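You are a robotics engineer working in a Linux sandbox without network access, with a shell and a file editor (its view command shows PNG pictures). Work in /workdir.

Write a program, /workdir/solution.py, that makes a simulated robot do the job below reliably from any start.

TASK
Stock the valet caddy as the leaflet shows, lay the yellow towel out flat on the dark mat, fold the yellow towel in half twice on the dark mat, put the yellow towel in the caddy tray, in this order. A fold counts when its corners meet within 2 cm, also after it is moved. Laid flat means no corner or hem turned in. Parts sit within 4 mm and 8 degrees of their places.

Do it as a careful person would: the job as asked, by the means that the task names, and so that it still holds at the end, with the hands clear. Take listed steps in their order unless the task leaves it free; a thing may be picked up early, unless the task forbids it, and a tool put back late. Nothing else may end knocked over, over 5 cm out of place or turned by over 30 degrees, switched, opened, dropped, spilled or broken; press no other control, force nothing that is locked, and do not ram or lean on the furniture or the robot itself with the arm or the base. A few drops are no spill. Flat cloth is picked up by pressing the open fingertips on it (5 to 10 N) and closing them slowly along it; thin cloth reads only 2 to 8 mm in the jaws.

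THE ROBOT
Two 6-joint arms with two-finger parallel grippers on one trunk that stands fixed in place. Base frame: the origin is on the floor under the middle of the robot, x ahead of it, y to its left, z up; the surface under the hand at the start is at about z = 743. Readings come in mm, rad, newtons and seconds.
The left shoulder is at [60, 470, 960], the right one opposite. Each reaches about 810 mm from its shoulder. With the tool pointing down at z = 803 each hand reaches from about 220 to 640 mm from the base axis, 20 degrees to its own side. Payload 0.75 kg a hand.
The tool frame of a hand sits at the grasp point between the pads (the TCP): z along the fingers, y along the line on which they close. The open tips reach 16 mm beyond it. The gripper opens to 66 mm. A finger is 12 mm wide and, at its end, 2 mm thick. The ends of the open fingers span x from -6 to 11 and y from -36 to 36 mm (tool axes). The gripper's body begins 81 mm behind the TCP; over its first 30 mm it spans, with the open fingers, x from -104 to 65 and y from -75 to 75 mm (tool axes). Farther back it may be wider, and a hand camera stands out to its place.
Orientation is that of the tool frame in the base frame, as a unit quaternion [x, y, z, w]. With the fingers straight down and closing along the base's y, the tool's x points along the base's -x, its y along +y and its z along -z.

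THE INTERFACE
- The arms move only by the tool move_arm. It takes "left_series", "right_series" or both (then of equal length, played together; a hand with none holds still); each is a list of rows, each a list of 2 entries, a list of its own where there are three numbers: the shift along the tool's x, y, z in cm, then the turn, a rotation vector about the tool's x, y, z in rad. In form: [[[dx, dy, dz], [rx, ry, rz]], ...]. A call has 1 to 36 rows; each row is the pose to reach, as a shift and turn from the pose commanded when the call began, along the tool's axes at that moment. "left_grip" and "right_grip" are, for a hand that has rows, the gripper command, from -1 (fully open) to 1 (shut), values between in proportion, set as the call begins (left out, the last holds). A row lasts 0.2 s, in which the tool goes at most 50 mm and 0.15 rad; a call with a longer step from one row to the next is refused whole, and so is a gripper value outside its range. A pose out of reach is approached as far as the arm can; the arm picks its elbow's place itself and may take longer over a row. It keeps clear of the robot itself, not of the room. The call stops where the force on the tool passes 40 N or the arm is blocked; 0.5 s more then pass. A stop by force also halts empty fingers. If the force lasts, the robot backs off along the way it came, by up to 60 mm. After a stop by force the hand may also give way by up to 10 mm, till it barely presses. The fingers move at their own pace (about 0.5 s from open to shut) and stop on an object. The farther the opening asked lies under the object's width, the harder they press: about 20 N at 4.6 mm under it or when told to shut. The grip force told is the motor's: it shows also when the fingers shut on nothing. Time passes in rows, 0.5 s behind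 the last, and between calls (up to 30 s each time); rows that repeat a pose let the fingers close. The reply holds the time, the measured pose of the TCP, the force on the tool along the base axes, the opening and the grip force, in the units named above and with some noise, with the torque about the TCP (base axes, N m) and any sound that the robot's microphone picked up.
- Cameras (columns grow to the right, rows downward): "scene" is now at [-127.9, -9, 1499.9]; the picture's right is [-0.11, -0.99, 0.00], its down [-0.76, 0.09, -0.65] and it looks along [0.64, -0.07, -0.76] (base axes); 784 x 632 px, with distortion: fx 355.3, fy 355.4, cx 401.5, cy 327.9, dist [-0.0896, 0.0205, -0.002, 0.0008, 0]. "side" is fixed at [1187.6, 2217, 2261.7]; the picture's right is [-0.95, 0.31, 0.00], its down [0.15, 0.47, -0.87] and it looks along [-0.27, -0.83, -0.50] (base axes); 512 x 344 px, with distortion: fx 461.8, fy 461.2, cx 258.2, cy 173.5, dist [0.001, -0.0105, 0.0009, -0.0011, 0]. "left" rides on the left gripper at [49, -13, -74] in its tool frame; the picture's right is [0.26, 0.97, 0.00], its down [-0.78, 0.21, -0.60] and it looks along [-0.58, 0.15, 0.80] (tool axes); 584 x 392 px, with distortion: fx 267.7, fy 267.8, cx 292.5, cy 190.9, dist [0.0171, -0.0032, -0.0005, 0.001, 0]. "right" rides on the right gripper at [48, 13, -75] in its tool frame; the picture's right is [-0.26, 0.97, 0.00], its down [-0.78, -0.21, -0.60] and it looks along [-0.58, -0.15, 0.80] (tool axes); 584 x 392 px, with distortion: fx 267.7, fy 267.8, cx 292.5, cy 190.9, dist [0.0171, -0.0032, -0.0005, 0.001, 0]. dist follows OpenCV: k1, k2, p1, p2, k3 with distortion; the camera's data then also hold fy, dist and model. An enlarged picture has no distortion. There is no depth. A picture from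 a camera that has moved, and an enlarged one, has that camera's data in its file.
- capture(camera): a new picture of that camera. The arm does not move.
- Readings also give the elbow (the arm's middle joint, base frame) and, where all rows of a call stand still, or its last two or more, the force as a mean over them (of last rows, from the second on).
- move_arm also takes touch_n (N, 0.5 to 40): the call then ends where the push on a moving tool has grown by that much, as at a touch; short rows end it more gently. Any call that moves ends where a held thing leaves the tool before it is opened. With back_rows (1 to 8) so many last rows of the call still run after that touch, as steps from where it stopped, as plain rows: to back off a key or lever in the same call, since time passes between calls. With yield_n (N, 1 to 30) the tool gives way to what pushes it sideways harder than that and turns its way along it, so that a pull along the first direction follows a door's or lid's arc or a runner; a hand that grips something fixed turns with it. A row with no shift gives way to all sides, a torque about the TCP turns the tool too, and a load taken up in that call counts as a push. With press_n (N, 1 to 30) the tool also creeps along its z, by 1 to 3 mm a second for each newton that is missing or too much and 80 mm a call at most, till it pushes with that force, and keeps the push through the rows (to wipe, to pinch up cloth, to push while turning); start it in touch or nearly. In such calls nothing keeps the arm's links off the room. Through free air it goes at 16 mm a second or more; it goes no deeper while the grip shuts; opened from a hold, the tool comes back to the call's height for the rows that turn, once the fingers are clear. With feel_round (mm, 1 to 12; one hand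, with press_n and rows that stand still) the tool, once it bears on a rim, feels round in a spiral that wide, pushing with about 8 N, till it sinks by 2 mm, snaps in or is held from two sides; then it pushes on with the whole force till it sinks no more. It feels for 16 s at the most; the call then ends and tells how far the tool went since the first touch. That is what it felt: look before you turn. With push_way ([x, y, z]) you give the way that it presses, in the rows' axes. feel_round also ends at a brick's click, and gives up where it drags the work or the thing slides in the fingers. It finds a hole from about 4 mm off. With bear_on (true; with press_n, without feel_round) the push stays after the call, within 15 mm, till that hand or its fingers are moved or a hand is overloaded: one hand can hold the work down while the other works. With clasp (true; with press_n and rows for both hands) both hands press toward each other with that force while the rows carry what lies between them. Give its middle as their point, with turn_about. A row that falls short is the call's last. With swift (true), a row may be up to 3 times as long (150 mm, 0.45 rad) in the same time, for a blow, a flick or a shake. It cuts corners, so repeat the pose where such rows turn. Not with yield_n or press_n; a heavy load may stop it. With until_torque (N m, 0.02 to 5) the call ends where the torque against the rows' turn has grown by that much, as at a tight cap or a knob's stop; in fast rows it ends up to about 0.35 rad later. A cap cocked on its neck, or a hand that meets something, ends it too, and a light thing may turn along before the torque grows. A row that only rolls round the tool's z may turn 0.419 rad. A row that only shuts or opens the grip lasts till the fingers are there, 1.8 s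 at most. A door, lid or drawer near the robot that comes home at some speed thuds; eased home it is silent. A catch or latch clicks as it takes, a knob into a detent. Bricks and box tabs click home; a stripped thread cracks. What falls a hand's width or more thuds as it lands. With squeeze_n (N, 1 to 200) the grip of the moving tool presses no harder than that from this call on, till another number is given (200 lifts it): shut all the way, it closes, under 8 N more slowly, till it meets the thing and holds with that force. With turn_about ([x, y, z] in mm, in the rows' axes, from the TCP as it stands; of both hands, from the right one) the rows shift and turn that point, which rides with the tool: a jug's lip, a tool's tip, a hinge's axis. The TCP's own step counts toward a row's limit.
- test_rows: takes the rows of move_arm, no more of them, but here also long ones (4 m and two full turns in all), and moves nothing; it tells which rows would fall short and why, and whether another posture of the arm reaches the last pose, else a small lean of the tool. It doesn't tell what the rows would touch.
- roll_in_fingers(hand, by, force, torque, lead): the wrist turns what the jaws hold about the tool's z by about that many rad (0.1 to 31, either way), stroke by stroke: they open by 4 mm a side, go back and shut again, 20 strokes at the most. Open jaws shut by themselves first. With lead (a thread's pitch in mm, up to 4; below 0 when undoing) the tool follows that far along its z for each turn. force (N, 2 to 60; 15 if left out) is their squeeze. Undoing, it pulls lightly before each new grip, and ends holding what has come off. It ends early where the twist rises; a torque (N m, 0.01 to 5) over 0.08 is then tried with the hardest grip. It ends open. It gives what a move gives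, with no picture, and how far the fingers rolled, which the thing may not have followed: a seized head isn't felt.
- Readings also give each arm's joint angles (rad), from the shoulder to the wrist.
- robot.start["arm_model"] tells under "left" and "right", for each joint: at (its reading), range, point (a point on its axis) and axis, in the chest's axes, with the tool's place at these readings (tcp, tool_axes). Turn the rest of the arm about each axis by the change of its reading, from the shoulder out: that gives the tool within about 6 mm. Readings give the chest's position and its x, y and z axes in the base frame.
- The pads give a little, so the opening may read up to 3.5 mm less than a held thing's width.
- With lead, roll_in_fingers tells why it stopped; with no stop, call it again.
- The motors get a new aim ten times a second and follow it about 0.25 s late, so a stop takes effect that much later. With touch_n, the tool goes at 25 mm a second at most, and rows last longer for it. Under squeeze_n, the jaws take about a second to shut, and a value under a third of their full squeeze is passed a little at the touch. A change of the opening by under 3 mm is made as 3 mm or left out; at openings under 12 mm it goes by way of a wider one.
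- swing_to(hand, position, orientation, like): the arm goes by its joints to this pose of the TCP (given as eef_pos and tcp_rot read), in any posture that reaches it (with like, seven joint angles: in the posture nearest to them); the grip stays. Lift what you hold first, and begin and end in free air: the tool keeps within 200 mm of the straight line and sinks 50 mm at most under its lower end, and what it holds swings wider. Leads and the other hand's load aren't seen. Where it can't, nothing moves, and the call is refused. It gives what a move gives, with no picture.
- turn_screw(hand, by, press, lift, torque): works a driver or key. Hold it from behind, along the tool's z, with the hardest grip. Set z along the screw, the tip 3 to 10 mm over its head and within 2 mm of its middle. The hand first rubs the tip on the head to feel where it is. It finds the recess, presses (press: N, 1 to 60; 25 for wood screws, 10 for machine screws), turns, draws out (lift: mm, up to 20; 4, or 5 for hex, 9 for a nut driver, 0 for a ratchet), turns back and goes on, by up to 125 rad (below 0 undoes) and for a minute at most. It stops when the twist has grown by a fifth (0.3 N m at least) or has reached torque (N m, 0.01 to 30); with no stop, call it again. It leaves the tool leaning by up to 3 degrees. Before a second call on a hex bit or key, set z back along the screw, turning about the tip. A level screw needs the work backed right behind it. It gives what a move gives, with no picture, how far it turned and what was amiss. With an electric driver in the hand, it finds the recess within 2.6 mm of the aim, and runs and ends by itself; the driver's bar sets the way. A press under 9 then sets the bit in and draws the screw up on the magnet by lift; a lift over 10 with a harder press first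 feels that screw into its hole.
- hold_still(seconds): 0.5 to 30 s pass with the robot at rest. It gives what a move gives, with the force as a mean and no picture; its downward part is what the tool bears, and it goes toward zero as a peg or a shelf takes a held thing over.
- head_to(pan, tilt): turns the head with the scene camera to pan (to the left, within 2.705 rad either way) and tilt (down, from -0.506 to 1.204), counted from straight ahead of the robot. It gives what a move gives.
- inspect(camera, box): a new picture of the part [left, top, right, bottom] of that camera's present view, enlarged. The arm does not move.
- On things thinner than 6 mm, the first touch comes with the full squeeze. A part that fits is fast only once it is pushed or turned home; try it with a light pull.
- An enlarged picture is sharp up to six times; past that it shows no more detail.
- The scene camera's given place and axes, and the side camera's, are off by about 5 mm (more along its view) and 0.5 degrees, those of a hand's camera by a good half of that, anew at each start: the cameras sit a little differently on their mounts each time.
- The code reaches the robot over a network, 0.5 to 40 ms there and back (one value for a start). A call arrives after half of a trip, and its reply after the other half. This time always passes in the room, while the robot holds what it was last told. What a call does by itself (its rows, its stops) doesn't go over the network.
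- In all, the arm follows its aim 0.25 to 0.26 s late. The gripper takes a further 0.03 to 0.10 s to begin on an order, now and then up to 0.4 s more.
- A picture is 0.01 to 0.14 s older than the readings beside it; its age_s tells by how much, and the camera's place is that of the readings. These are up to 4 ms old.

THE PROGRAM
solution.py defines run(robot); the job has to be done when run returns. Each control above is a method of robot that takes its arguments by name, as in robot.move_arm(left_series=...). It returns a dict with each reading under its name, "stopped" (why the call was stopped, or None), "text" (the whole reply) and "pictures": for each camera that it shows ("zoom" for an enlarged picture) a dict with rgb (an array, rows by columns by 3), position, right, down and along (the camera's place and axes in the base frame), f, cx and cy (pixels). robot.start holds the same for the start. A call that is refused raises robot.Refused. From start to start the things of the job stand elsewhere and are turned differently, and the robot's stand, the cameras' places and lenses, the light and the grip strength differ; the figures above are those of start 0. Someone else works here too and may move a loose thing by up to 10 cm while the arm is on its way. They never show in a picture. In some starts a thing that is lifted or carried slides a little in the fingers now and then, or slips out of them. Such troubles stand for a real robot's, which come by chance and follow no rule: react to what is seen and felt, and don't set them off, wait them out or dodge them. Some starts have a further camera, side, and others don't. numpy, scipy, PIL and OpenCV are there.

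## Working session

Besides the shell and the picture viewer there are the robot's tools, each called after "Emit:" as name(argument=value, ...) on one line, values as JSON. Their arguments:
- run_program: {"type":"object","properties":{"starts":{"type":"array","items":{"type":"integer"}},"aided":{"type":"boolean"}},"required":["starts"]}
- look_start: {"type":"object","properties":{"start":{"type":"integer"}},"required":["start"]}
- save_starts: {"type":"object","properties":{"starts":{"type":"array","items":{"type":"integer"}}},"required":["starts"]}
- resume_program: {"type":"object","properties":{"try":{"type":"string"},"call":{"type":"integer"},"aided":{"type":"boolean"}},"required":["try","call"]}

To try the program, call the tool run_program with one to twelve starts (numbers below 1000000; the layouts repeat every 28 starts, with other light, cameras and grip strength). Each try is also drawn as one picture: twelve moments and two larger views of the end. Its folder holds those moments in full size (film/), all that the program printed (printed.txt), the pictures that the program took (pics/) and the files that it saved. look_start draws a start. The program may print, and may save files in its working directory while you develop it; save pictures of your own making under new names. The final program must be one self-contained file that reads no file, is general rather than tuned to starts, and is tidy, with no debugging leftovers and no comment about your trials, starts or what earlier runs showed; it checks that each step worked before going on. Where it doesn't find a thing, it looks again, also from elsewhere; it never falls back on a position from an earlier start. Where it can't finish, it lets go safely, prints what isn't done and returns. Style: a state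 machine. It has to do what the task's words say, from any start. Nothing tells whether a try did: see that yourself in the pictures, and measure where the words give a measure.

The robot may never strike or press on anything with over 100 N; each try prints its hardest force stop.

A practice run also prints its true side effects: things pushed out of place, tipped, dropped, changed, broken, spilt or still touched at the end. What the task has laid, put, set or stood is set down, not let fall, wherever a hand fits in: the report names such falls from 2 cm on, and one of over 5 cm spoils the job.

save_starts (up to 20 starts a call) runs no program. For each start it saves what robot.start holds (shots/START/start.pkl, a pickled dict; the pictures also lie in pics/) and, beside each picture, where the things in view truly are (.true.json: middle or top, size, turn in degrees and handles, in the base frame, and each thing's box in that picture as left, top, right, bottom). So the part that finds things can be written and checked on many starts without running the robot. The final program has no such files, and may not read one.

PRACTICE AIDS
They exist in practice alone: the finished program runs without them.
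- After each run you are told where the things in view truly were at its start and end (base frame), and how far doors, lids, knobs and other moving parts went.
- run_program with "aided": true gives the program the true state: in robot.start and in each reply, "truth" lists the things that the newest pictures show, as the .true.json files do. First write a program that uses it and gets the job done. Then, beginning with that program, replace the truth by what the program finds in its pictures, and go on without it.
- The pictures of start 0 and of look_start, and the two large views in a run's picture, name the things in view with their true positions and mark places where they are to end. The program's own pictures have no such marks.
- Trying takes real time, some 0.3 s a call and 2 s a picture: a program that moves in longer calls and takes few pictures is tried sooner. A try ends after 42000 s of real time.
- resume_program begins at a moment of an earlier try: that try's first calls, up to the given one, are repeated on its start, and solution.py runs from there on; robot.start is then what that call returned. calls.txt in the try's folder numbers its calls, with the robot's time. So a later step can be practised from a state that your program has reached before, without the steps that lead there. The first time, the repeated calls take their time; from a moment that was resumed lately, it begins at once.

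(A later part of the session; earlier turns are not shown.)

```bash
cd /workdir; cat src/90_towel_job.py
```

```text
EASY_REACH = np.array([428.0, 0.0])         # both hands reach the near and far hem of a towel that lies here
FOLDING = [(190, 170), (146, 110), (118, 92)]    # the fingertips' way: short of the other end, and height
OVERLAP = np.array([0.0, 0.0])              # a corner is laid so far beyond the one under it, as the layers creep
RIDGE_OPENING = 50.0
ASIDE = 0.52                                # the right hand's tilt that makes room for the left


class Job(Stocking):
    """The further states, which spread, fold and stow the towel."""

    def __init__(self, robot):
        super().__init__(robot)
        self.towel = None       # its outline as last seen
        self.left_at = None     # where it was last put down
        self.shunned = None     # a point at which it has no corner to be taken
        self.layered = False    # whether its corners may lie on one another
        self.turns = {}         # for each hand that holds a corner, the yaw at which to lay it
        self.spreads = 0        # how often it has been spread since it was opened out

    def free_near(self, spot, size=SIDE):
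        """The point nearest to a spot at which a hand fits between a square of cloth and the stocked caddy."""
        return np.array([spot[0], max([spot[1]] + [foot[1] + size / 2 + 126 for _, foot in self.standing()])])

    def on_mat_near(self, spot, size=SIDE):
        """The like, for a square that is to lie wholly on the mat."""
        play = MAT_HALF - size / 2 - [9, 22]
        return np.clip(self.free_near(spot, size), self.mat.origin - play, self.mat.origin + play)

    def on_mat(self, outline):
        return bool(np.all(np.abs(self.mat.local(outline.border)) < MAT_HALF + 2 * FRINGE))

    def seek_towel(self):
        spots = [self.left_at] * (self.left_at is not None) + list(self.mat.world([[100, 370], [0, 0], [0, -400]]))
        for spot in spots:
            self.towel = scan(self.rig, self.rig.arms, spot, 430 if self.towel else 330)
            if len(self.towel.border):
                self.left_at = self.towel.middle
                return self.towel
        raise Trouble("the towel is not to be seen")

    def find_towel(self):
        """Looks at the towel and decides what it needs next."""
        for arm in self.rig.arms:
            arm.obstacles = self.standing()
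        outline = self.seek_towel()
        towel('scan')  # dev
        if abs(outline.box()[0].yaw) > 0.5 or not outline.measures(WHOLE, 90, 25, 90):
            return State.DRAW_OUT
        if (outline.is_flat() and self.on_mat(outline) and abs(outline.box()[0].yaw) < 0.3
                and outline.quad()[:, 0].min() > DECK_X + 76):
            return State.FOLD_ONCE
        flaw = outline.raggedness((NEAR_LEFT, NEAR_RIGHT), SIDE / 2) + abs(outline.sides()[1] - WHOLE) / 2
        trace('hem', flaw)  # dev
        return State.SPREAD if flaw < 40 and self.spreads < 4 else State.DRAW_OUT

    def corner_pinch(self, arm, corner, inward, along, turn, laid_yaw, slide=STILL):
        """The place at which to pinch near a corner, so that the hand has about the laid yaw
        once it has made a turn."""
        middle = beside_corner(corner, inward, along)
        return pinch_place(arm, middle, inward, self.level_at(middle) + 1.5, laid_yaw - turn, stroke=slide)

    def draw_out(self):
        """Hangs the towel from its best corner and draws it out along the bench."""
        rig, (left, right) = self.rig, self.rig.arms
        inner, scale = (self.towel.middle, 40) if self.shunned is None else (self.shunned, 8)
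        for corner in sorted(self.towel.corners(), key=lambda corner: corner.flaw - length(corner.point - inner) / scale):
            along, inward = sorted(corner.ways, key=lambda way: way @ across(corner.inward))
            turn = wrap(-math.pi / 4 - bearing(inward))
            slides = [-45 * along - 25 * inward, -45 * along, -70 * inward] * self.layered + [STILL]
            pinches = ((self.corner_pinch(left, corner.point, inward, along, turn, -0.7 * math.pi, slide), slide) for slide in slides)
            place, slide = next(((place, slide) for place, slide in pinches if place), (None, None))
            if place:
                break
        else:
            return self.fetch()
        trace('corner', corner.point, corner.flaw, corner.parts, corner.runs, place.yaw, turn, 'slide', slide)  # dev
        rig.rest(right)
        self.shunned = place.tip[:2]
        if not pinch(rig, left, place, slide):
            raise Trouble("the fingers did not catch the towel")
        drop = math.sqrt(2) * SIDE - 40
        start = np.array([max(self.mat.origin[0] - 120, 325), max(self.mat.origin[1] - 170, -160)])
        yaw = min(place.yaw + turn + 2 * math.pi * np.arange(-1, 2), key=lambda yaw: abs(yaw + 0.7))
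        self.left_at, self.shunned, self.spreads = np.array([start[0], 180.0]), None, 0
        lead(rig, {left: [at(place.tip[:2] + 50 * corner.inward, MAT_Z + drop + 25)]}, speed=160)
        lead(rig, {left: [at(start, MAT_Z + drop + 25)]}, {left: yaw}, pause=4)
        lead(rig, {left: [[start[0], y, MAT_Z + z] for y, z in ((start[1] + 100, drop - 40), (290, 50), (350, 25))]})
        towel('kite')  # dev
        return State.DOUBLE

    def fetch(self):
        """Brings a towel that the left hand does not reach to the middle."""
        arm, middle = self.rig.right, self.towel.middle
        self.rig.rest(self.rig.left)
        places = [pinch_place(arm, middle, across(heading(yaw)), CLOTH_Z + 8, yaw)
                  for yaw in arm.azimuth(middle) + np.arange(-2.4, 2.5, 0.4)]
        if not pinch(self.rig, arm, max(filter(None, places), default=None,
                                        key=lambda place: clearance(place, PINCH_OPENING, self.standing()))):
            raise Trouble("the fingers did not catch the towel")
        self.lay_down([arm])
        return State.FIND_TOWEL

    def double(self):
        """Takes the towel's trailing corner with the other hand and lays the towel down
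        doubled, so that a corner next to the first one stands out on top."""
        rig, (left, right) = self.rig, self.rig.arms
        held = left.place.tip[:2]
        outline = glance(rig, right, held - 1.15 * SIDE * LEFTWARD)
        tip = outline.border[length(outline.border - held).argmax()]
        near = outline.border[length(outline.border - tip) < 80]
        inward = unit(unit(near - tip).sum(0))
        trace('tip', tip, length(tip - held), inward, [(c.point, c.flaw, c.runs) for c in outline.corners()[:1]])  # dev
        self.layered = bool(length(tip - held) < 1.05 * SIDE)
        if self.layered:
            raise Trouble("the towel is not held by a corner")
        for middle, way in ((tip + 56 * inward - 13 * across(inward), inward), (tip + 35 * inward, across(inward))):
            if pinch(rig, right, pinch_place(right, middle, way, self.level_at(middle) + 1.5, 0.3)):
                break
        else:
            raise Trouble("the fingers did not catch the towel")
        drop, width = 0.72 * SIDE, span(rig) - 2
        end = np.array([DECK_X + drop + 125, max(self.mat.origin[1] + 55, -90)])
        track = laying(end, AHEAD, drop, 70.0, 24.0)
        lifted = at(between_hands(rig) - 50 * LEFTWARD, track[0, 2])
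        self.left_at = end - 80 * AHEAD
        lead(rig, abreast(rig, [lifted, track[0] + [45, 10, 0]], width),
             {right: right.place.yaw + wrap(math.pi / 2 - bearing(inward))})
        width = stretch(rig, 365.0)
        lead(rig, abreast(rig, track[:1], width), pause=3)
        towel('hang1')  # dev
        lead(rig, abreast(rig, track[1:], width), speed=110)
        unpinch(rig, {right: -LEFTWARD})
        towel('triangle')  # dev
        return State.TAKE_SECOND

    def take_second(self):
        """Takes the corner next to the one that the left hand holds."""
        rig, (left, right) = self.rig, self.rig.arms
        held = left.place.tip[:2]
        outline = glance(rig, right, held - [0.65 * SIDE, 0.65 * SIDE])
        corners = [corner for corner in outline.corners() if 0.72 < length(corner.point - held) / SIDE < 1.06]
        trace('second', [(c.point, c.flaw, c.runs, length(c.point - held)) for c in corners[:2]])  # dev
        if not corners or corners[0].flaw > 8:
            raise Trouble("no second corner of the towel stands out")
        corner = corners[0]
        along, inward = sorted(corner.ways, key=lambda way: -way @ (held - corner.point))
        turn = -bearing(inward)
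        place, laid_yaw = self.corner_pinch(right, corner.point, inward, along, turn, math.pi / 2), left.place.yaw + math.pi / 4
        if length(corner.point - held) < 270:
            lead(rig, {left: [left.place.tip + 10 * UP]}, tilts={left: 0.5}, speed=10)
        if not pinch(rig, right, place):
            raise Trouble("the fingers did not catch the towel")
        self.turns = {left: laid_yaw, right: place.yaw + turn}
        return State.OPEN_OUT

    def open_out(self):
        """Lifts the towel by the two corners and lays it out toward the robot."""
        rig, middle = self.rig, self.on_mat_near(EASY_REACH)
        track = laying(middle - (SIDE / 2 - 54) * AHEAD, -AHEAD, SIDE - 60, 60.0, 22.0)
        top, width = track[0, 2], min(span(rig), SIDE - 2 * HEM_INSET - 20)
        way = unit((rig.left.place.tip - rig.right.place.tip)[:2])
        self.left_at = middle
        lead(rig, abreast(rig, [at(between_hands(rig) + 60 * AHEAD, top)], width, way))
        lead(rig, abreast(rig, [at(middle, top)], width), self.turns)
        width = stretch(rig, SIDE - HEM_INSET)
        lead(rig, abreast(rig, track[:1], width), pause=4)
        lead(rig, abreast(rig, track[1:], width), speed=110)
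        towel('laid2'); trace('span', span(rig), width)  # dev
        unpinch(rig, {arm: -AHEAD + 0.2 * arm.side * LEFTWARD for arm in rig.arms})
        return State.FIND_TOWEL

    def spread(self):
        """Lifts the towel by its near hem and lays it out anew on the mat, turned over, so that
        what was tucked under comes to lie on top."""
        rig, middle, places = self.rig, self.on_mat_near(EASY_REACH), {}
        self.spreads += 1
        corners, inward = self.towel.hem(NEAR_LEFT, NEAR_RIGHT)
        inset = 55.0
        if self.spreads == 1 and VARIANT(self) % 2: inset = 22.0 + min(self.towel.raggedness((NEAR_LEFT, NEAR_RIGHT), 60) / 2, 20)  # dev
        trace('VARIANT inset', inset)  # dev
        for arm, corner in zip(rig.arms, corners):
            held = corner + (FRINGE + HEM_GRASP) * inward - arm.side * inset * across(inward)
            places[arm] = scoop_place(arm, held, inward, self.level_at(held), 1, math.pi / 2)
            rig.rest(arm)
        hover(rig, places, SCOOP_OPENING)
        for arm, place in places.items():
            scoop(rig, arm, place, inward, 1)
        middle[1] = max(middle[1], EASY_REACH[1] - 70)
        self.left_at = middle
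        track = laying(middle + (SIDE / 2 - HEM_GRASP) * AHEAD, AHEAD, SIDE - HEM_GRASP, 50.0, 10.0)
        width = hoist(rig, inward, at([EASY_REACH[0], middle[1]], track[0, 2]), -bearing(inward))
        lead(rig, abreast(rig, track[:1], width), pause=4)
        lead(rig, abreast(rig, track[1:], width), speed=110)
        unroll(rig, abreast(rig, at(track[-1], CLOTH_Z + 5), width), AHEAD)
        return State.FIND_TOWEL

    def fold_once(self):
        """Pinches the towel up along its middle, so that its halves fall together, and lays it
        down with its ends near and far."""
        rig, corners = self.rig, self.towel.quad()
        sides = corners[:2].mean(0), corners[2:].mean(0)
        line, places = unit(sides[0] - sides[1]), {}
        for arm, side in zip(rig.arms, sides):
            places[arm] = pinch_place(arm, side - arm.side * 55 * line, -across(line), CLOTH_Z, -math.pi / 2)
            rig.rest(arm)
        hover(rig, places, RIDGE_OPENING)
        for arm, place in places.items():
            press_down(rig, arm, place, RIDGE_OPENING)
        rig.press(dict.fromkeys(rig.arms, STILL), PRESS + 2, rows=4)
        c = towel('before'); trace('ERR landed', *[a.place.tip - p.tip for a, p in places.items()], 'true', corners.mean(0) - c[:, :2].mean(0))  # dev
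        rig.press(dict.fromkeys(rig.arms, STILL), PRESS + 2, rows=9, opening=0.0, squeeze_n=20)
        towel('held'); trace('ERR shut', *[a.place.tip - p.tip for a, p in places.items()], [a.width for a in places])  # dev
        if not all(map(has_cloth, rig.arms)):
            raise Trouble("the fingers did not catch the towel")
        end = self.free_near([max(DECK_X + 100, self.mat.origin[0] - MAT_HALF[0]) + SIDE / 2, -105], 2 * HEM_GRASP)
        track = skimming(end, -LEFTWARD, SIDE / 2 - 14)
        self.left_at, self.shunned, self.layered = end + SIDE / 6 * LEFTWARD, end, True
        width = hoist(rig, STILL, track[0] - [0, 60, 0], wrap(math.pi - bearing(line)), {rig.left: 0.25})
        towel('hung'); trace('ERR end', end)  # dev
        lead(rig, abreast(rig, track, width, -AHEAD), speed=80)
        let_lie(rig, dict.fromkeys(rig.arms, -LEFTWARD))
        self.withdraw()
        even = self.seek_towel().measures(np.tile([WHOLE, HALF], 2), 25, 25, 25)
        trace('FOLD turned', fold_dist(towel('turned')))  # dev
        if not even:
            raise Trouble("the first fold is not even")
        return State.FOLD_AGAIN

    def take_end(self):
        """Scoops up both layers of the folded towel's near end; returns how far each hand holds it
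        from its corner, inward and to the left."""
        rig, places, offsets = self.rig, {}, {}
        corners, inward = self.towel.hem(NEAR_LEFT, NEAR_RIGHT)
        END_GRASP, INSET = ((28., -22), (33., -36), (28., -36))[VARIANT(self) % 3]; trace('VARIANT grasp', END_GRASP, INSET)  # dev
        for arm, corner, inset, tilt in zip(rig.arms, corners, (INSET, 18), (0.0, ASIDE)):
            held = corner + (FRINGE + END_GRASP) * inward + inset * across(inward)
            places[arm] = scoop_place(arm, held, inward, self.level_at(held), 2, math.pi / 2, tilt, END_GRASP)
            rig.rest(arm)
        hover(rig, places, SCOOP_OPENING)
        for (arm, place), corner in zip(places.items(), corners):
            for deeper in (0, 5, 10):
                held = scoop(rig, arm, place.shifted(at(deeper / 2 * inward, 0.0)), inward, 2, END_GRASP + deeper)
                trace('ERR scooped', arm.name, arm.width)  # dev
                if arm is rig.right or arm.width > 2.45:
                    break
            offsets[arm] = Frame(corner, bearing(inward)).local(held)
        return offsets

    def fold_again(self):
        """Lifts the near end and draws it back till the far one is in easy reach; then lays it on that one."""
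        rig, (left, right), slide = self.rig, self.rig.arms, 95.0
        way = unit(np.array([1, -1, -1, 1]) @ self.towel.quad())
        offsets = self.take_end()
        width, line = 0.99 * span(rig), unit((left.place.tip - right.place.tip)[:2])
        far_end = Frame(between_hands(rig) + (SIDE - END_GRASP - slide) * way, bearing(way))
        track = [at(far_end.world([-back, 0]), MAT_Z + height) for back, height in [(SIDE - END_GRASP - slide - 10, 70)] + FOLDING]
        self.left_at, self.shunned = far_end.world([-SIDE / 4, 0]), far_end.world([-SIDE / 2, -SIDE / 4])
        towel('held'); trace('ERR held', *offsets.values(), [arm.width for arm in rig.arms])  # dev
        lead(rig, abreast(rig, track[:2], width, line), tilts={right: ASIDE}, speed=90, pause=2)
        towel('pulled')  # dev
        lead(rig, abreast(rig, track[2:], width, line), tilts={left: -0.22, right: ASIDE}, speed=90, pause=3)
        guess = far_end.world([0, width / 2 - offsets[left][1]])
        view = rig.look(left)
        under = Outline([view], guess, 200).corner_near(guess, [-way, -across(way)])
        keep('lower', view, guess=guess, side=1); trace('ERR lower', guess, under)  # dev
        if under is None:
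            raise Trouble("the towel's far end is not to be seen")
        spot = Frame(under, far_end.yaw).world(offsets[left] * [-1, 1] + OVERLAP)
        ends = {arm: at(spot + shift, MAT_Z + 4 * LAYER + 7)
                for arm, shift in ((left, 0), (right, (offsets[left] - offsets[right])[0] * way - width * across(way)))}
        lead(rig, {arm: [end + at(-75 * way, 58.0), end + at(-45 * way, 30.0), end + 6 * UP] for arm, end in ends.items()},
             dict.fromkeys(ends, math.pi / 2 + far_end.yaw), {right: ASIDE}, speed=70, pause=2)
        for _ in range(2):
            rig.go({arm: arm.place.with_tip(end) for arm, end in ends.items()}, speed=30, pause=2)
        towel('placed'); trace('ERR tips', *[arm.place.tip - end for arm, end in ends.items()])  # dev
        let_lie(rig, dict.fromkeys(ends, way))
        self.withdraw()
        if not self.seek_towel().measures(HALF, 35, 35, 40):
            raise Trouble("the second fold is not even")
        trace('FRAME', self.towel.box()[0].yaw); trace('FOLD rough', fold_dist(towel('rough'))); examine(self, self.rig.left, 'rough', False)  # dev
        rig.rest(right)
        draw = 10.0 * (VARIANT(self) // 2 % 2); trace('VARIANT draw', draw)  # dev
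        smooth(rig, left, self.towel.quad()[FAR_LEFT], unit(2 * way + across(way)), MAT_Z + 4 * LAYER, draw * way)
        even = self.seek_towel().measures(HALF, 30, 25, 30)
        trace('FRAME', self.towel.box()[0].yaw); trace('FOLD2', fold_dist(towel('fold2'))); examine(self, self.rig.left, 'mat')  # dev
        if not even:
            raise Trouble("the second fold is not even")
        return State.STOW

    def withdraw(self):
        """Raises both hands and parts them."""
        self.rig.go({arm: arm.within_reach(arm.place.at_height(HOVER_Z).shifted([-20, 90 * arm.side, 0]))
                     for arm in self.rig.arms})

    def stowings(self, packet, held, yaw):
        """The ways to draw the folded towel over a rim squarely into the tray, the best first: the
        hand's last place and the way in which it goes there."""
        arm = self.rig.right
        for quarters in (3, 2, 1):
            laid = Frame(self.caddy.world(TRAY_MIDDLE), self.caddy.yaw + quarters * math.pi / 2)
            end, way = laid.world(packet.local(held) - [0, 4]), -across(heading(laid.yaw))
            last = Place(at(end, TRAY_Z + TIP + 14), arm.azimuth(end) + wrap(yaw + laid.yaw - packet.yaw - arm.azimuth(end)))
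            if (arm.reaches(last, last.shifted(at(25 * way, 30.0))) and abs(last.yaw - arm.azimuth(end)) < 2.4
                    and min(clearance(place, SCOOP_OPENING, arm.obstacles) for place in (last, last.shifted(at(10 * way, 20.0)))) > 5):
                trace('LAID', laid.yaw, quarters)  # dev
                yield last, way

    def stow(self):
        """Takes the folded towel by its closed edge and draws it over the rim into the tray."""
        rig, arm = self.rig, self.rig.right
        rig.rest(rig.left)
        self.locate_caddy()
        corners, inward = self.towel.hem(FAR_RIGHT, NEAR_RIGHT)
        packet = Frame(self.towel.quad().mean(0), bearing(inward) - math.pi / 2)
        held = np.mean(corners, 0) + (FRINGE + STACK_GRASP) * inward
        place = scoop_place(arm, held, inward, MAT_Z, 4, packet.yaw, grasp=STACK_GRASP)
        last, way = next(self.stowings(packet, held, place.yaw) if place else iter(()), (None, None))
        if last is None:
            raise Trouble("the folded towel or the tray is out of reach")
        held = scoop(rig, arm, place, inward, 4, STACK_GRASP)
        trace('FOLD held', fold_dist(towel('held3')), arm.width)  # dev
        drop = SIDE / 2 - STACK_GRASP
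        track = over_rim(last.point[:2], way, drop)
        high = HOLE_Z + BOTTLE.height + drop + 45
        self.left_at, self.shunned = self.caddy.world(TRAY_MIDDLE), track[-1, :2]
        lead(rig, {arm: [at(held + 20 * inward, MAT_Z + 0.5 * drop), at(held + 0.6 * drop * inward, MAT_Z + drop),
                         at(held + 0.6 * drop * inward, high)]}, speed=90)
        lead(rig, {arm: [at(track[0], high)]}, {arm: last.yaw}, speed=100)
        lead(rig, {arm: track[:1]}, pause=3)
        lead(rig, {arm: track[1:]}, speed=70)
        trace('FOLD in', fold_dist(towel('in'))); jaws(rig, arm)  # dev
        let_lie(rig, {arm: way})
        return State.CHECK_TRAY

    def check_tray(self):
        rig = self.rig
        self.towel = scan(rig, [rig.right], self.left_at, 330)
        c = towel('tray'); trace('TRAY', self.caddy.local(self.towel.middle) - TRAY_MIDDLE, fold_dist(c)); examine(self, rig.right, 'tray')  # dev
        if not self.towel.measures(HALF, 45, 35, 50):
            raise Trouble("the towel does not lie folded in the tray")
        rig.rest(rig.right)
        return State.DONE

    def lay_down(self, holders):
        """Puts down the towel, however it hangs from the hands, where both reach it."""
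        rig, drop = self.rig, SIDE if len(holders) == 2 else 1.3 * SIDE
        for arm in set(rig.arms) - set(holders):
            rig.rest(arm)
        width = min(span(rig), SIDE - 2 * HEM_INSET) * (len(holders) - 1)
        track = np.array([at(EASY_REACH + [x, 0], MAT_Z + z) for x, z in ((170, drop + 30), (150, 0.8 * drop), (-110, 15))])
        self.left_at, self.shunned = EASY_REACH, track[-1, :2]
        lead(rig, {arm: [at(arm.place.tip, track[0, 2]), *abreast(rig, track, width)[arm]] for arm in holders})
        let_lie(rig, {arm: -AHEAD for arm in holders})

    def let_go(self):
        """Puts down whatever the hands hold."""
        super().let_go()
        holders = [arm for arm in self.rig.arms if has_cloth(arm)]
        if any(arm.place.tip[2] > MAT_Z + 45 for arm in holders):
            self.lay_down(holders)
        elif holders:
            self.shunned = holders[0].place.tip[:2]
            let_lie(self.rig, {arm: STILL for arm in holders})
```

```bash
cd /workdir; cat src/70_cloth.py; cat dev/dry2.py
```

```text
# ---------------------------------------------------------------- handling the towel

PINCH_OPENING = 44.0
SCOOP_OPENING = 38.0
FLAP = 16.0             # the cloth that a pinch leaves beyond its outer fingertip
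HEM_GRASP = 26.0        # so much of a hem is between the fingers that have scooped it up
HEM_INSET = 26.0        # and so far from its corner
END_GRASP = 34.0        # so much of the folded towel
STACK_GRASP = 48.0      # and of the twice folded one
LAYER = 1.9             # the cloth's thickness
DIPS = {1: 0.033, 2: 0.135, 4: 0.2}         # a hand's lean with one fingertip on so many layers
PRESS = 6.0             # newtons
TRAIL = 9.0             # a pressing hand ends a slide this far short
STILL = np.zeros(2)
AHEAD, LEFTWARD = np.eye(2)


def pinch_place(arm, middle, way, level, yaw, tilt=0.0, stroke=STILL, dip=0.0):
    """The place, with a yaw near the one given, at which the fingertips close along about a way
    on a point, and from which they can make a stroke. The hand leans along its heading by the
    tilt, or more, and along the way by the dip. None if out of reach."""
    azimuth = arm.azimuth(middle)
    yaws = azimuth + wrap(bearing(way) + np.array([0.5, -0.5]) * math.pi - azimuth)
    leans = sorted(np.arange(tilt or -0.35, 0.76, 0.05), key=abs)
    for square in sorted(yaws, key=lambda other: abs(other - yaw)):
        outward = np.sign(math.cos(square - azimuth))
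        for askew, lean in itertools.product((0.0, 0.15, -0.15, 0.3, -0.3, 0.45, -0.45, 0.6, -0.6), leans):
            ahead = heading(square + askew)
            place = Place(np.zeros(3), square + askew, outward * lean * ahead + dip * (way @ across(ahead)) * across(ahead))
            place = standing_on(place, at(middle, level))
            ends = [place, place.shifted(at(stroke, 0.0))]
            if (all(clearance(end, PINCH_OPENING, arm.obstacles) > 7 for end in ends)
                    and arm.reaches(*ends, place.shifted(at(6 * heading(azimuth), 25.0)))):
                return place
    return None


def standing_on(place, point):
    """A place shifted so that the fingertips stand on a point with their lower corners."""
    return place.with_tip(point + 8 * abs(place.axes[2, 0]) * UP)


def beside_corner(point, inward, along_hem):
    """The middle of a pinch near a corner, which has both fingertips on the cloth."""
    return point + (FLAP + PINCH_OPENING / 2) * inward + HEM_INSET * along_hem


def land(rig, arm):
    """Presses the fingertips down until they sink no more."""
    for _ in range(4):
        before = arm.place.tip[2]
        rig.press({arm: STILL}, PRESS, rows=6)
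        trace('  pressed', arm.place.tip, arm.force)  # dev
        if arm.force[2] > 5 and (arm.place.tip[2] > before - 0.7 or arm.place.tip[2] < CLOTH_Z + 1):
            return


def hover(rig, places, opening):
    """Brings the hands over their places."""
    if not all(places.values()):
        raise Trouble("the towel is out of reach")
    rig.go({arm: [arm.within_reach(stop) for stop in (arm.place.at_height(max(arm.place.point[2], HOVER_Z)),
                                                      place.at_height(HOVER_Z), place.shifted(55 * UP))]
            for arm, place in places.items()}, opening=opening, pause=1)


def press_down(rig, arm, place, opening):
    """Brings the fingertips down on a place until they press there."""
    if place is None or length(arm.place.tip[:2] - place.tip[:2]) > 25:
        hover(rig, {arm: place}, opening)
    rig.go({arm: place.shifted(32 * UP)}, speed=60, opening=opening, pause=2)
    for height in (20, 10, 3):
        if arm.place.tip[2] > place.tip[2] + height + 3:
            rig.move({arm: arm.place.with_tip(place.tip + height * UP)}, speed=40, pause=2)
        trace('  down', arm.place.tip - place.tip, (arm.place.lean - place.lean) * 1000)  # dev
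    land(rig, arm)


def close_on(rig, arm, sweep=STILL):
    """Closes the pressing fingertips along the cloth and eases off."""
    rig.press({arm: sweep}, PRESS, rows=7, opening=0.0, squeeze_n=16)
    trace('  pinched', arm.place.tip, arm.width)  # dev
    rig.go({arm: arm.place.shifted(10 * UP)}, speed=50)
    jaws(rig, arm)  # dev


def has_cloth(arm):
    return 0.9 < arm.width < 24


def pinch(rig, arm, place, slide=STILL):
    """Pinches up the top layer of cloth, which it may first slide off those under it; tells
    whether it was caught."""
    press_down(rig, arm, place, PINCH_OPENING)
    if slide.any():
        rig.press({arm: slide + TRAIL * unit(slide)}, PRESS, rows=10)
    close_on(rig, arm)
    return has_cloth(arm)


def scoop_place(arm, held, inward, level, layers, yaw, tilt=0.0, grasp=HEM_GRASP):
    """The place at which one fingertip stands on some layers of cloth and the other beside them."""
    middle = held - (grasp + SCOOP_OPENING - HEM_GRASP) / 2 * inward
    return pinch_place(arm, middle, inward, level + layers * LAYER / 2, yaw, tilt, held - middle,
                       dip=DIPS[layers])


def scoop(rig, arm, place, inward, layers, grasp=HEM_GRASP):
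    """Holds the cloth down with one fingertip while the other sweeps its edge up against it;
    returns the point that was held down."""
    press_down(rig, arm, place, grasp + SCOOP_OPENING - HEM_GRASP)
    way = unit(arm.place.axes[:2, 1] * (arm.place.axes[:2, 1] @ inward))
    held = arm.place.tip[:2] + arm.width / 2 * way
    close_on(rig, arm, (arm.width / 2 + 4) * way)
    trace('  scooped', held, arm.place.tip[:2] - held, arm.width)  # dev
    if not has_cloth(arm):
        raise Trouble("the fingers did not catch the towel's edge")
    return held


def lift_off(rig, arms):
    rig.go({arm: arm.within_reach(arm.place.shifted(50 * UP)) for arm in arms}, speed=70)


def smooth(rig, arm, corner, outward, level, draw):
    """Strokes a corner flat: one fingertip holds the cloth down while the other slides out over it."""
    stroke = (FULL_OPENING / 2 + TRAIL) * outward
    place = pinch_place(arm, corner - FULL_OPENING * outward - draw, outward, level, arm.azimuth(corner), stroke=stroke, dip=0.04)
    press_down(rig, arm, place, 0.0)
    if draw.any():
        rig.press({arm: draw + TRAIL * unit(draw)}, PRESS, rows=6)
        towel('drawn')  # dev
    for opening in np.linspace(0, FULL_OPENING, 6)[1:]:
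        rig.press({arm: stroke / 5}, PRESS, rows=3, opening=opening)
        trace('  smooth', arm.place.tip - at(corner, 0.0), arm.width, arm.force)  # dev
    lift_off(rig, [arm])


def lead(rig, tracks, yaws=None, tilts=None, speed=130.0, pause=1):
    """Takes the fingertips that hold the towel through points, turning the hands evenly to
    their last yaws and tilts, and leaning them further only where their reach asks it."""
    tracks = {arm: np.vstack([arm.place.tip, points]) for arm, points in tracks.items()}
    legs = np.max([length(np.diff(points, axis=0)) for points in tracks.values()], 0) + 1e-3
    marks = np.r_[0, np.cumsum(legs)]
    stops = np.concatenate([np.linspace(a, b, math.ceil((b - a) / (0.2 * speed)) + 1)[1:]
                            for a, b in zip(marks, marks[1:])])
    paths = {arm: [] for arm in tracks}
    for arm, points in tracks.items():
        start, tilt = arm.place, (tilts or {}).get(arm, 0.0)
        turn, extra = (yaws or {}).get(arm, start.yaw) - start.yaw, start.lean - tilt * heading(start.yaw)
        for share in stops / marks[-1]:
            tip = np.array([np.interp(share * marks[-1], marks, column) for column in points.T])
            yaw = start.yaw + share * turn
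            place = Place(tip, yaw, tilt * heading(yaw) + (1 - share) * extra).with_tip(tip)
            paths[arm].append(arm.within_reach(place).with_tip(tip))
        if min(clearance(place, arm.width, arm.obstacles) for place in paths[arm]) < -3:
            raise Trouble(f"the {arm.name} hand has no room")
    rig.go(paths, speed=1.5 * speed, pause=pause)
    if any(arm.width < 0.5 for arm in tracks):
        raise Trouble("the towel slipped out of the fingers")


def unpinch(rig, outwards):
    """Lands the pinches, which hang low over the bench, backward so that their flaps trail
    outward; then opens the pressing fingers, which draws the pinched loops flat again."""
    paths = {}
    for arm, way in outwards.items():
        here = arm.place
        spot = here.tip[:2] - 12 * way
        place = pinch_place(arm, spot, across(heading(here.yaw)), CLOTH_Z + 6, here.yaw)
        paths[arm] = place if place and abs(place.yaw - here.yaw) < 1 else here.with_tip(at(spot, CLOTH_Z + 6))
    rig.go(paths, speed=50, pause=1)
    for arm in outwards:
        land(rig, arm)
    for opening, slide in ((0.0, 18), (16.0, 9), (32.0, 9), (PINCH_OPENING + 6, 9)):
        rig.press({arm: slide * way for arm, way in outwards.items()}, PRESS, rows=4, opening=opening)
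        trace('  unpinch', *[arm.place.tip for arm in outwards])  # dev
    lift_off(rig, outwards)


def let_lie(rig, outwards, opening=SCOOP_OPENING):
    """Opens the hands and draws each up and outward off the towel."""
    rig.stay(list(outwards), 3, opening=opening)
    rig.go({arm: arm.within_reach(arm.place.shifted(at(20 * way, 45.0))) for arm, way in outwards.items()}, speed=60)


def unroll(rig, ends, way):
    """Lets go of a hem that is laid last, and brushes its curl out along the way."""
    stroke = at((HEM_GRASP + 9) * way, 0.0)
    places = {arm: arm.within_reach(arm.place.with_tip(end + stroke)) for arm, end in ends.items()}
    for share in (0.0, 0.0, 0.3, 0.65, 1.0):
        if share == 0.3:
            towel('placed')  # dev
            rig.stay(list(ends), 3, opening=18.0)
        rig.go({arm: places[arm].with_tip(end + share * stroke) for arm, end in ends.items()}, speed=35, pause=1)
        trace('ERR wipe', *[arm.place.tip - end - share * stroke for arm, end in ends.items()])  # dev
    lift_off(rig, ends)


def span(rig):
    return float(length(rig.left.place.tip - rig.right.place.tip))


def between_hands(rig):
    return (rig.left.place.tip[:2] + rig.right.place.tip[:2]) / 2


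def abreast(rig, middles, width, way=LEFTWARD):
    """Tracks for both hands, a width apart about the middles, the left one along the way."""
    return {arm: np.asarray(middles) + arm.side * width / 2 * at(way, 0.0) for arm in rig.arms}


def hoist(rig, inward, goal, turn, tilts=None):
    """Lifts a hem that both hands hold till the towel hangs free, and turns it on the way to
    a point; returns how far apart the hands are."""
    width, way = span(rig) - 1, bearing(rig.left.place.tip - rig.right.place.tip)
    lifted = at(between_hands(rig) + 50 * inward, goal[2])
    lead(rig, abreast(rig, [lifted], width, heading(way)), speed=110)
    shares = np.linspace(0, 1, 7)[1:]
    lead(rig, abreast(rig, lifted + shares[:, None] * (goal - lifted), width, heading(way + shares * turn)),
         {arm: arm.place.yaw + turn for arm in rig.arms}, tilts, speed=100, pause=3)
    return width


def stretch(rig, most):
    """Draws the right hand away from the left till the towel between them is just taut."""
    left, right = rig.arms
    way, pulls = unit(right.place.tip - left.place.tip), []
    while span(rig) < most:
        rig.go({right: right.within_reach(right.place.shifted(8 * way))}, speed=40, pause=1)
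        pulls.append((left.force - right.force) @ way / 2)
        trace('  stretch', span(rig), pulls[-1])  # dev
        if pulls[-1] > min(pulls) + 3.0:
            break
    return span(rig) - 6


def laying(end, way, drop, slide, last_height):
    """The track along a way on which cloth that hangs by the drop below the fingertips is drawn
    out flat, while its low edge trails by the slide."""
    curve = [(0.0, 0.0, 1.0), (0.0, 0.35, 1.0), (0.2, 0.7, 0.85), (0.5, 0.85, 0.68), (0.8, 0.9, 0.41),
             (0.94, 0.95, 0.21), (1.0, 1.0, 0.0)]
    track = np.array([at(end - ((1 - a) * drop + (1 - b) * slide) * way, MAT_Z + max(c * drop, last_height))
                      for a, b, c in curve])
    track[0, 2] += 35
    track[:, 0] = track[:, 0].clip(DECK_X + 62, 640)
    return track


def skimming(end, way, drop):
    """The like for cloth that hangs double: it lands at a shallow slope, so that both hems trail."""
    curve = [(-45, drop + 35), (-45, drop + 12), (65, drop - 28), (0.8 * drop, 0.45 * drop), (drop, 12.0)]
    return np.array([at(end + (run - drop) * way, MAT_Z + height) for run, height in curve])


def over_rim(end, way, drop):
    """The track along a way on which cloth that hangs by the drop is drawn over the tray's rim."""
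    arc = (drop - 25) * heading(np.radians([65, 40, 15]))
    return np.array([at(end + (run - drop - 18) * way, RIM_Z + height)
                     for run, height in [(-50, drop - 3), (-5, drop - 12), *arc, (drop - 5, 5), (drop + 18, -7)]])


"""dry2.py [-v] [-f] layouts.. : kinematic dry run of the towel states (-f: from the flat towel on)"""
from mock import *
import lib,traceback
g=vars(lib); nop=lambda *a,**k:None
g.update(towel=lambda *a:np.zeros((4,3)),scene=nop,jaws=nop,snap=nop,closeup=nop,fold_dist=lambda *a:np.zeros(6),refresh_truth=nop,examine=nop,trace=lambda *a:print(*a) if '-v' in sys.argv else None,has_cloth=lambda *a:True)
def rect(c,w,h,a=0.): return Frame(np.array(c,float),a).world(np.array([[1,1],[-1,1],[-1,-1],[1,-1]])*[w/2,h/2])
_so=lib.stroke_out; skipped=[]
def so(rig,start,end,*a):
    try: _so(rig,start,end,*a)
    except Trouble as t: skipped.append((rig.state[:4],np.round(end).astype(int).tolist(),np.round(start).astype(int).tolist(),str(t)[-12:])); raise
g['stroke_out']=so
def dry(n):
    skipped.clear()
    var=int(os.environ.get('VAR',2)); g['VARIANT']=lambda j:var; off=np.array(eval(os.environ.get('OFF','0,0')),float)
    job=make(n); rig=job.rig; L,R=rig.arms; job.locate_caddy=lambda *a:rig.rest(R)
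    lc,sk=job.lower_corner,job.seek_towel
    def meet(arm,edge,inset):
        rig.polys=[rect(edge.world([-75,0])+off/3+[25*(rig.state=='FOLD_AGAIN'),0],160,span(rig)+42,edge.yaw)]
        return lc(arm,edge,inset)
    def seek():
        if rig.state=='TURN_TOWEL': rig.polys=[rect(job.left_at+off/3,320,163)]
        return sk()
    job.lower_corner,job.seek_towel=meet,seek
    st=State.FIND_TOWEL; c=job.mat.world([110,370]); rig.polys=[c+np.array([[-160,0],[-60,-100],[80,-70],[80,70],[-60,100]])]; seq=[]
    spot=job.on_mat_near(EASY_REACH)
    if '-f' in sys.argv: rig.polys=[rect(spot+off,320,320)]; job.left_at=spot; job.towel=1; job.spreads=2; job.smoothed=True
    try:
        while st is not State.DONE and len(seq)<34:
            rig.state=st.name; rig.taut=268
            if st is State.DOUBLE: h=L.place.tip[:2]; rig.polys=[h+np.array([[0,0],[-90,-290],[0,-380],[90,-290]])]; rig.taut=330
            if st is State.TAKE_SECOND: h=L.place.tip[:2]; rig.polys=[h+np.array([[0,0],[-215,-215],[0,-430]])]
            if st is State.OPEN_OUT: rig.polys=[rect(spot+off+[15,0],290,320)]
            if st is State.SPREAD: rig.polys=[rect(spot+off-[15,0],290,320)]
            if st is State.IRON: rig.polys=[rect(spot+off,320,320) if job.spreads else spot+off+np.array([[160,130],[130,160],[-130,160],[-160,130],[-160,-130],[-130,-160],[130,-160],[160,-130]])]
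            if st is State.CHECK_TRAY: rig.polys=[rect(job.caddy.world(TRAY_MIDDLE),160,160,job.caddy.yaw)]
            seq.append(st.name); st=getattr(job,st.name.lower())()
        print(n,LAYOUTS[n][0],var,'ok',len(seq),str(skipped).replace(' ',''),round(rig.maxlean,2))
    except Exception as e:
        tb=traceback.extract_tb(sys.exc_info()[2]); print(n,LAYOUTS[n][0],var,seq[-1],repr(e)[:150],[(f.name,f.lineno) for f in tb[1:5]])
    for k,v in rig.worst.items():
        if v[0]<{'floor':12,'hands':6,'deck':5,'parts':15}[k[0]]: print('    ',k,v)
    sys.stdout.flush(); return job
if __name__=='__main__':
    for n in [int(a) for a in sys.argv[1:] if a.isdigit()]: dry(n)
```

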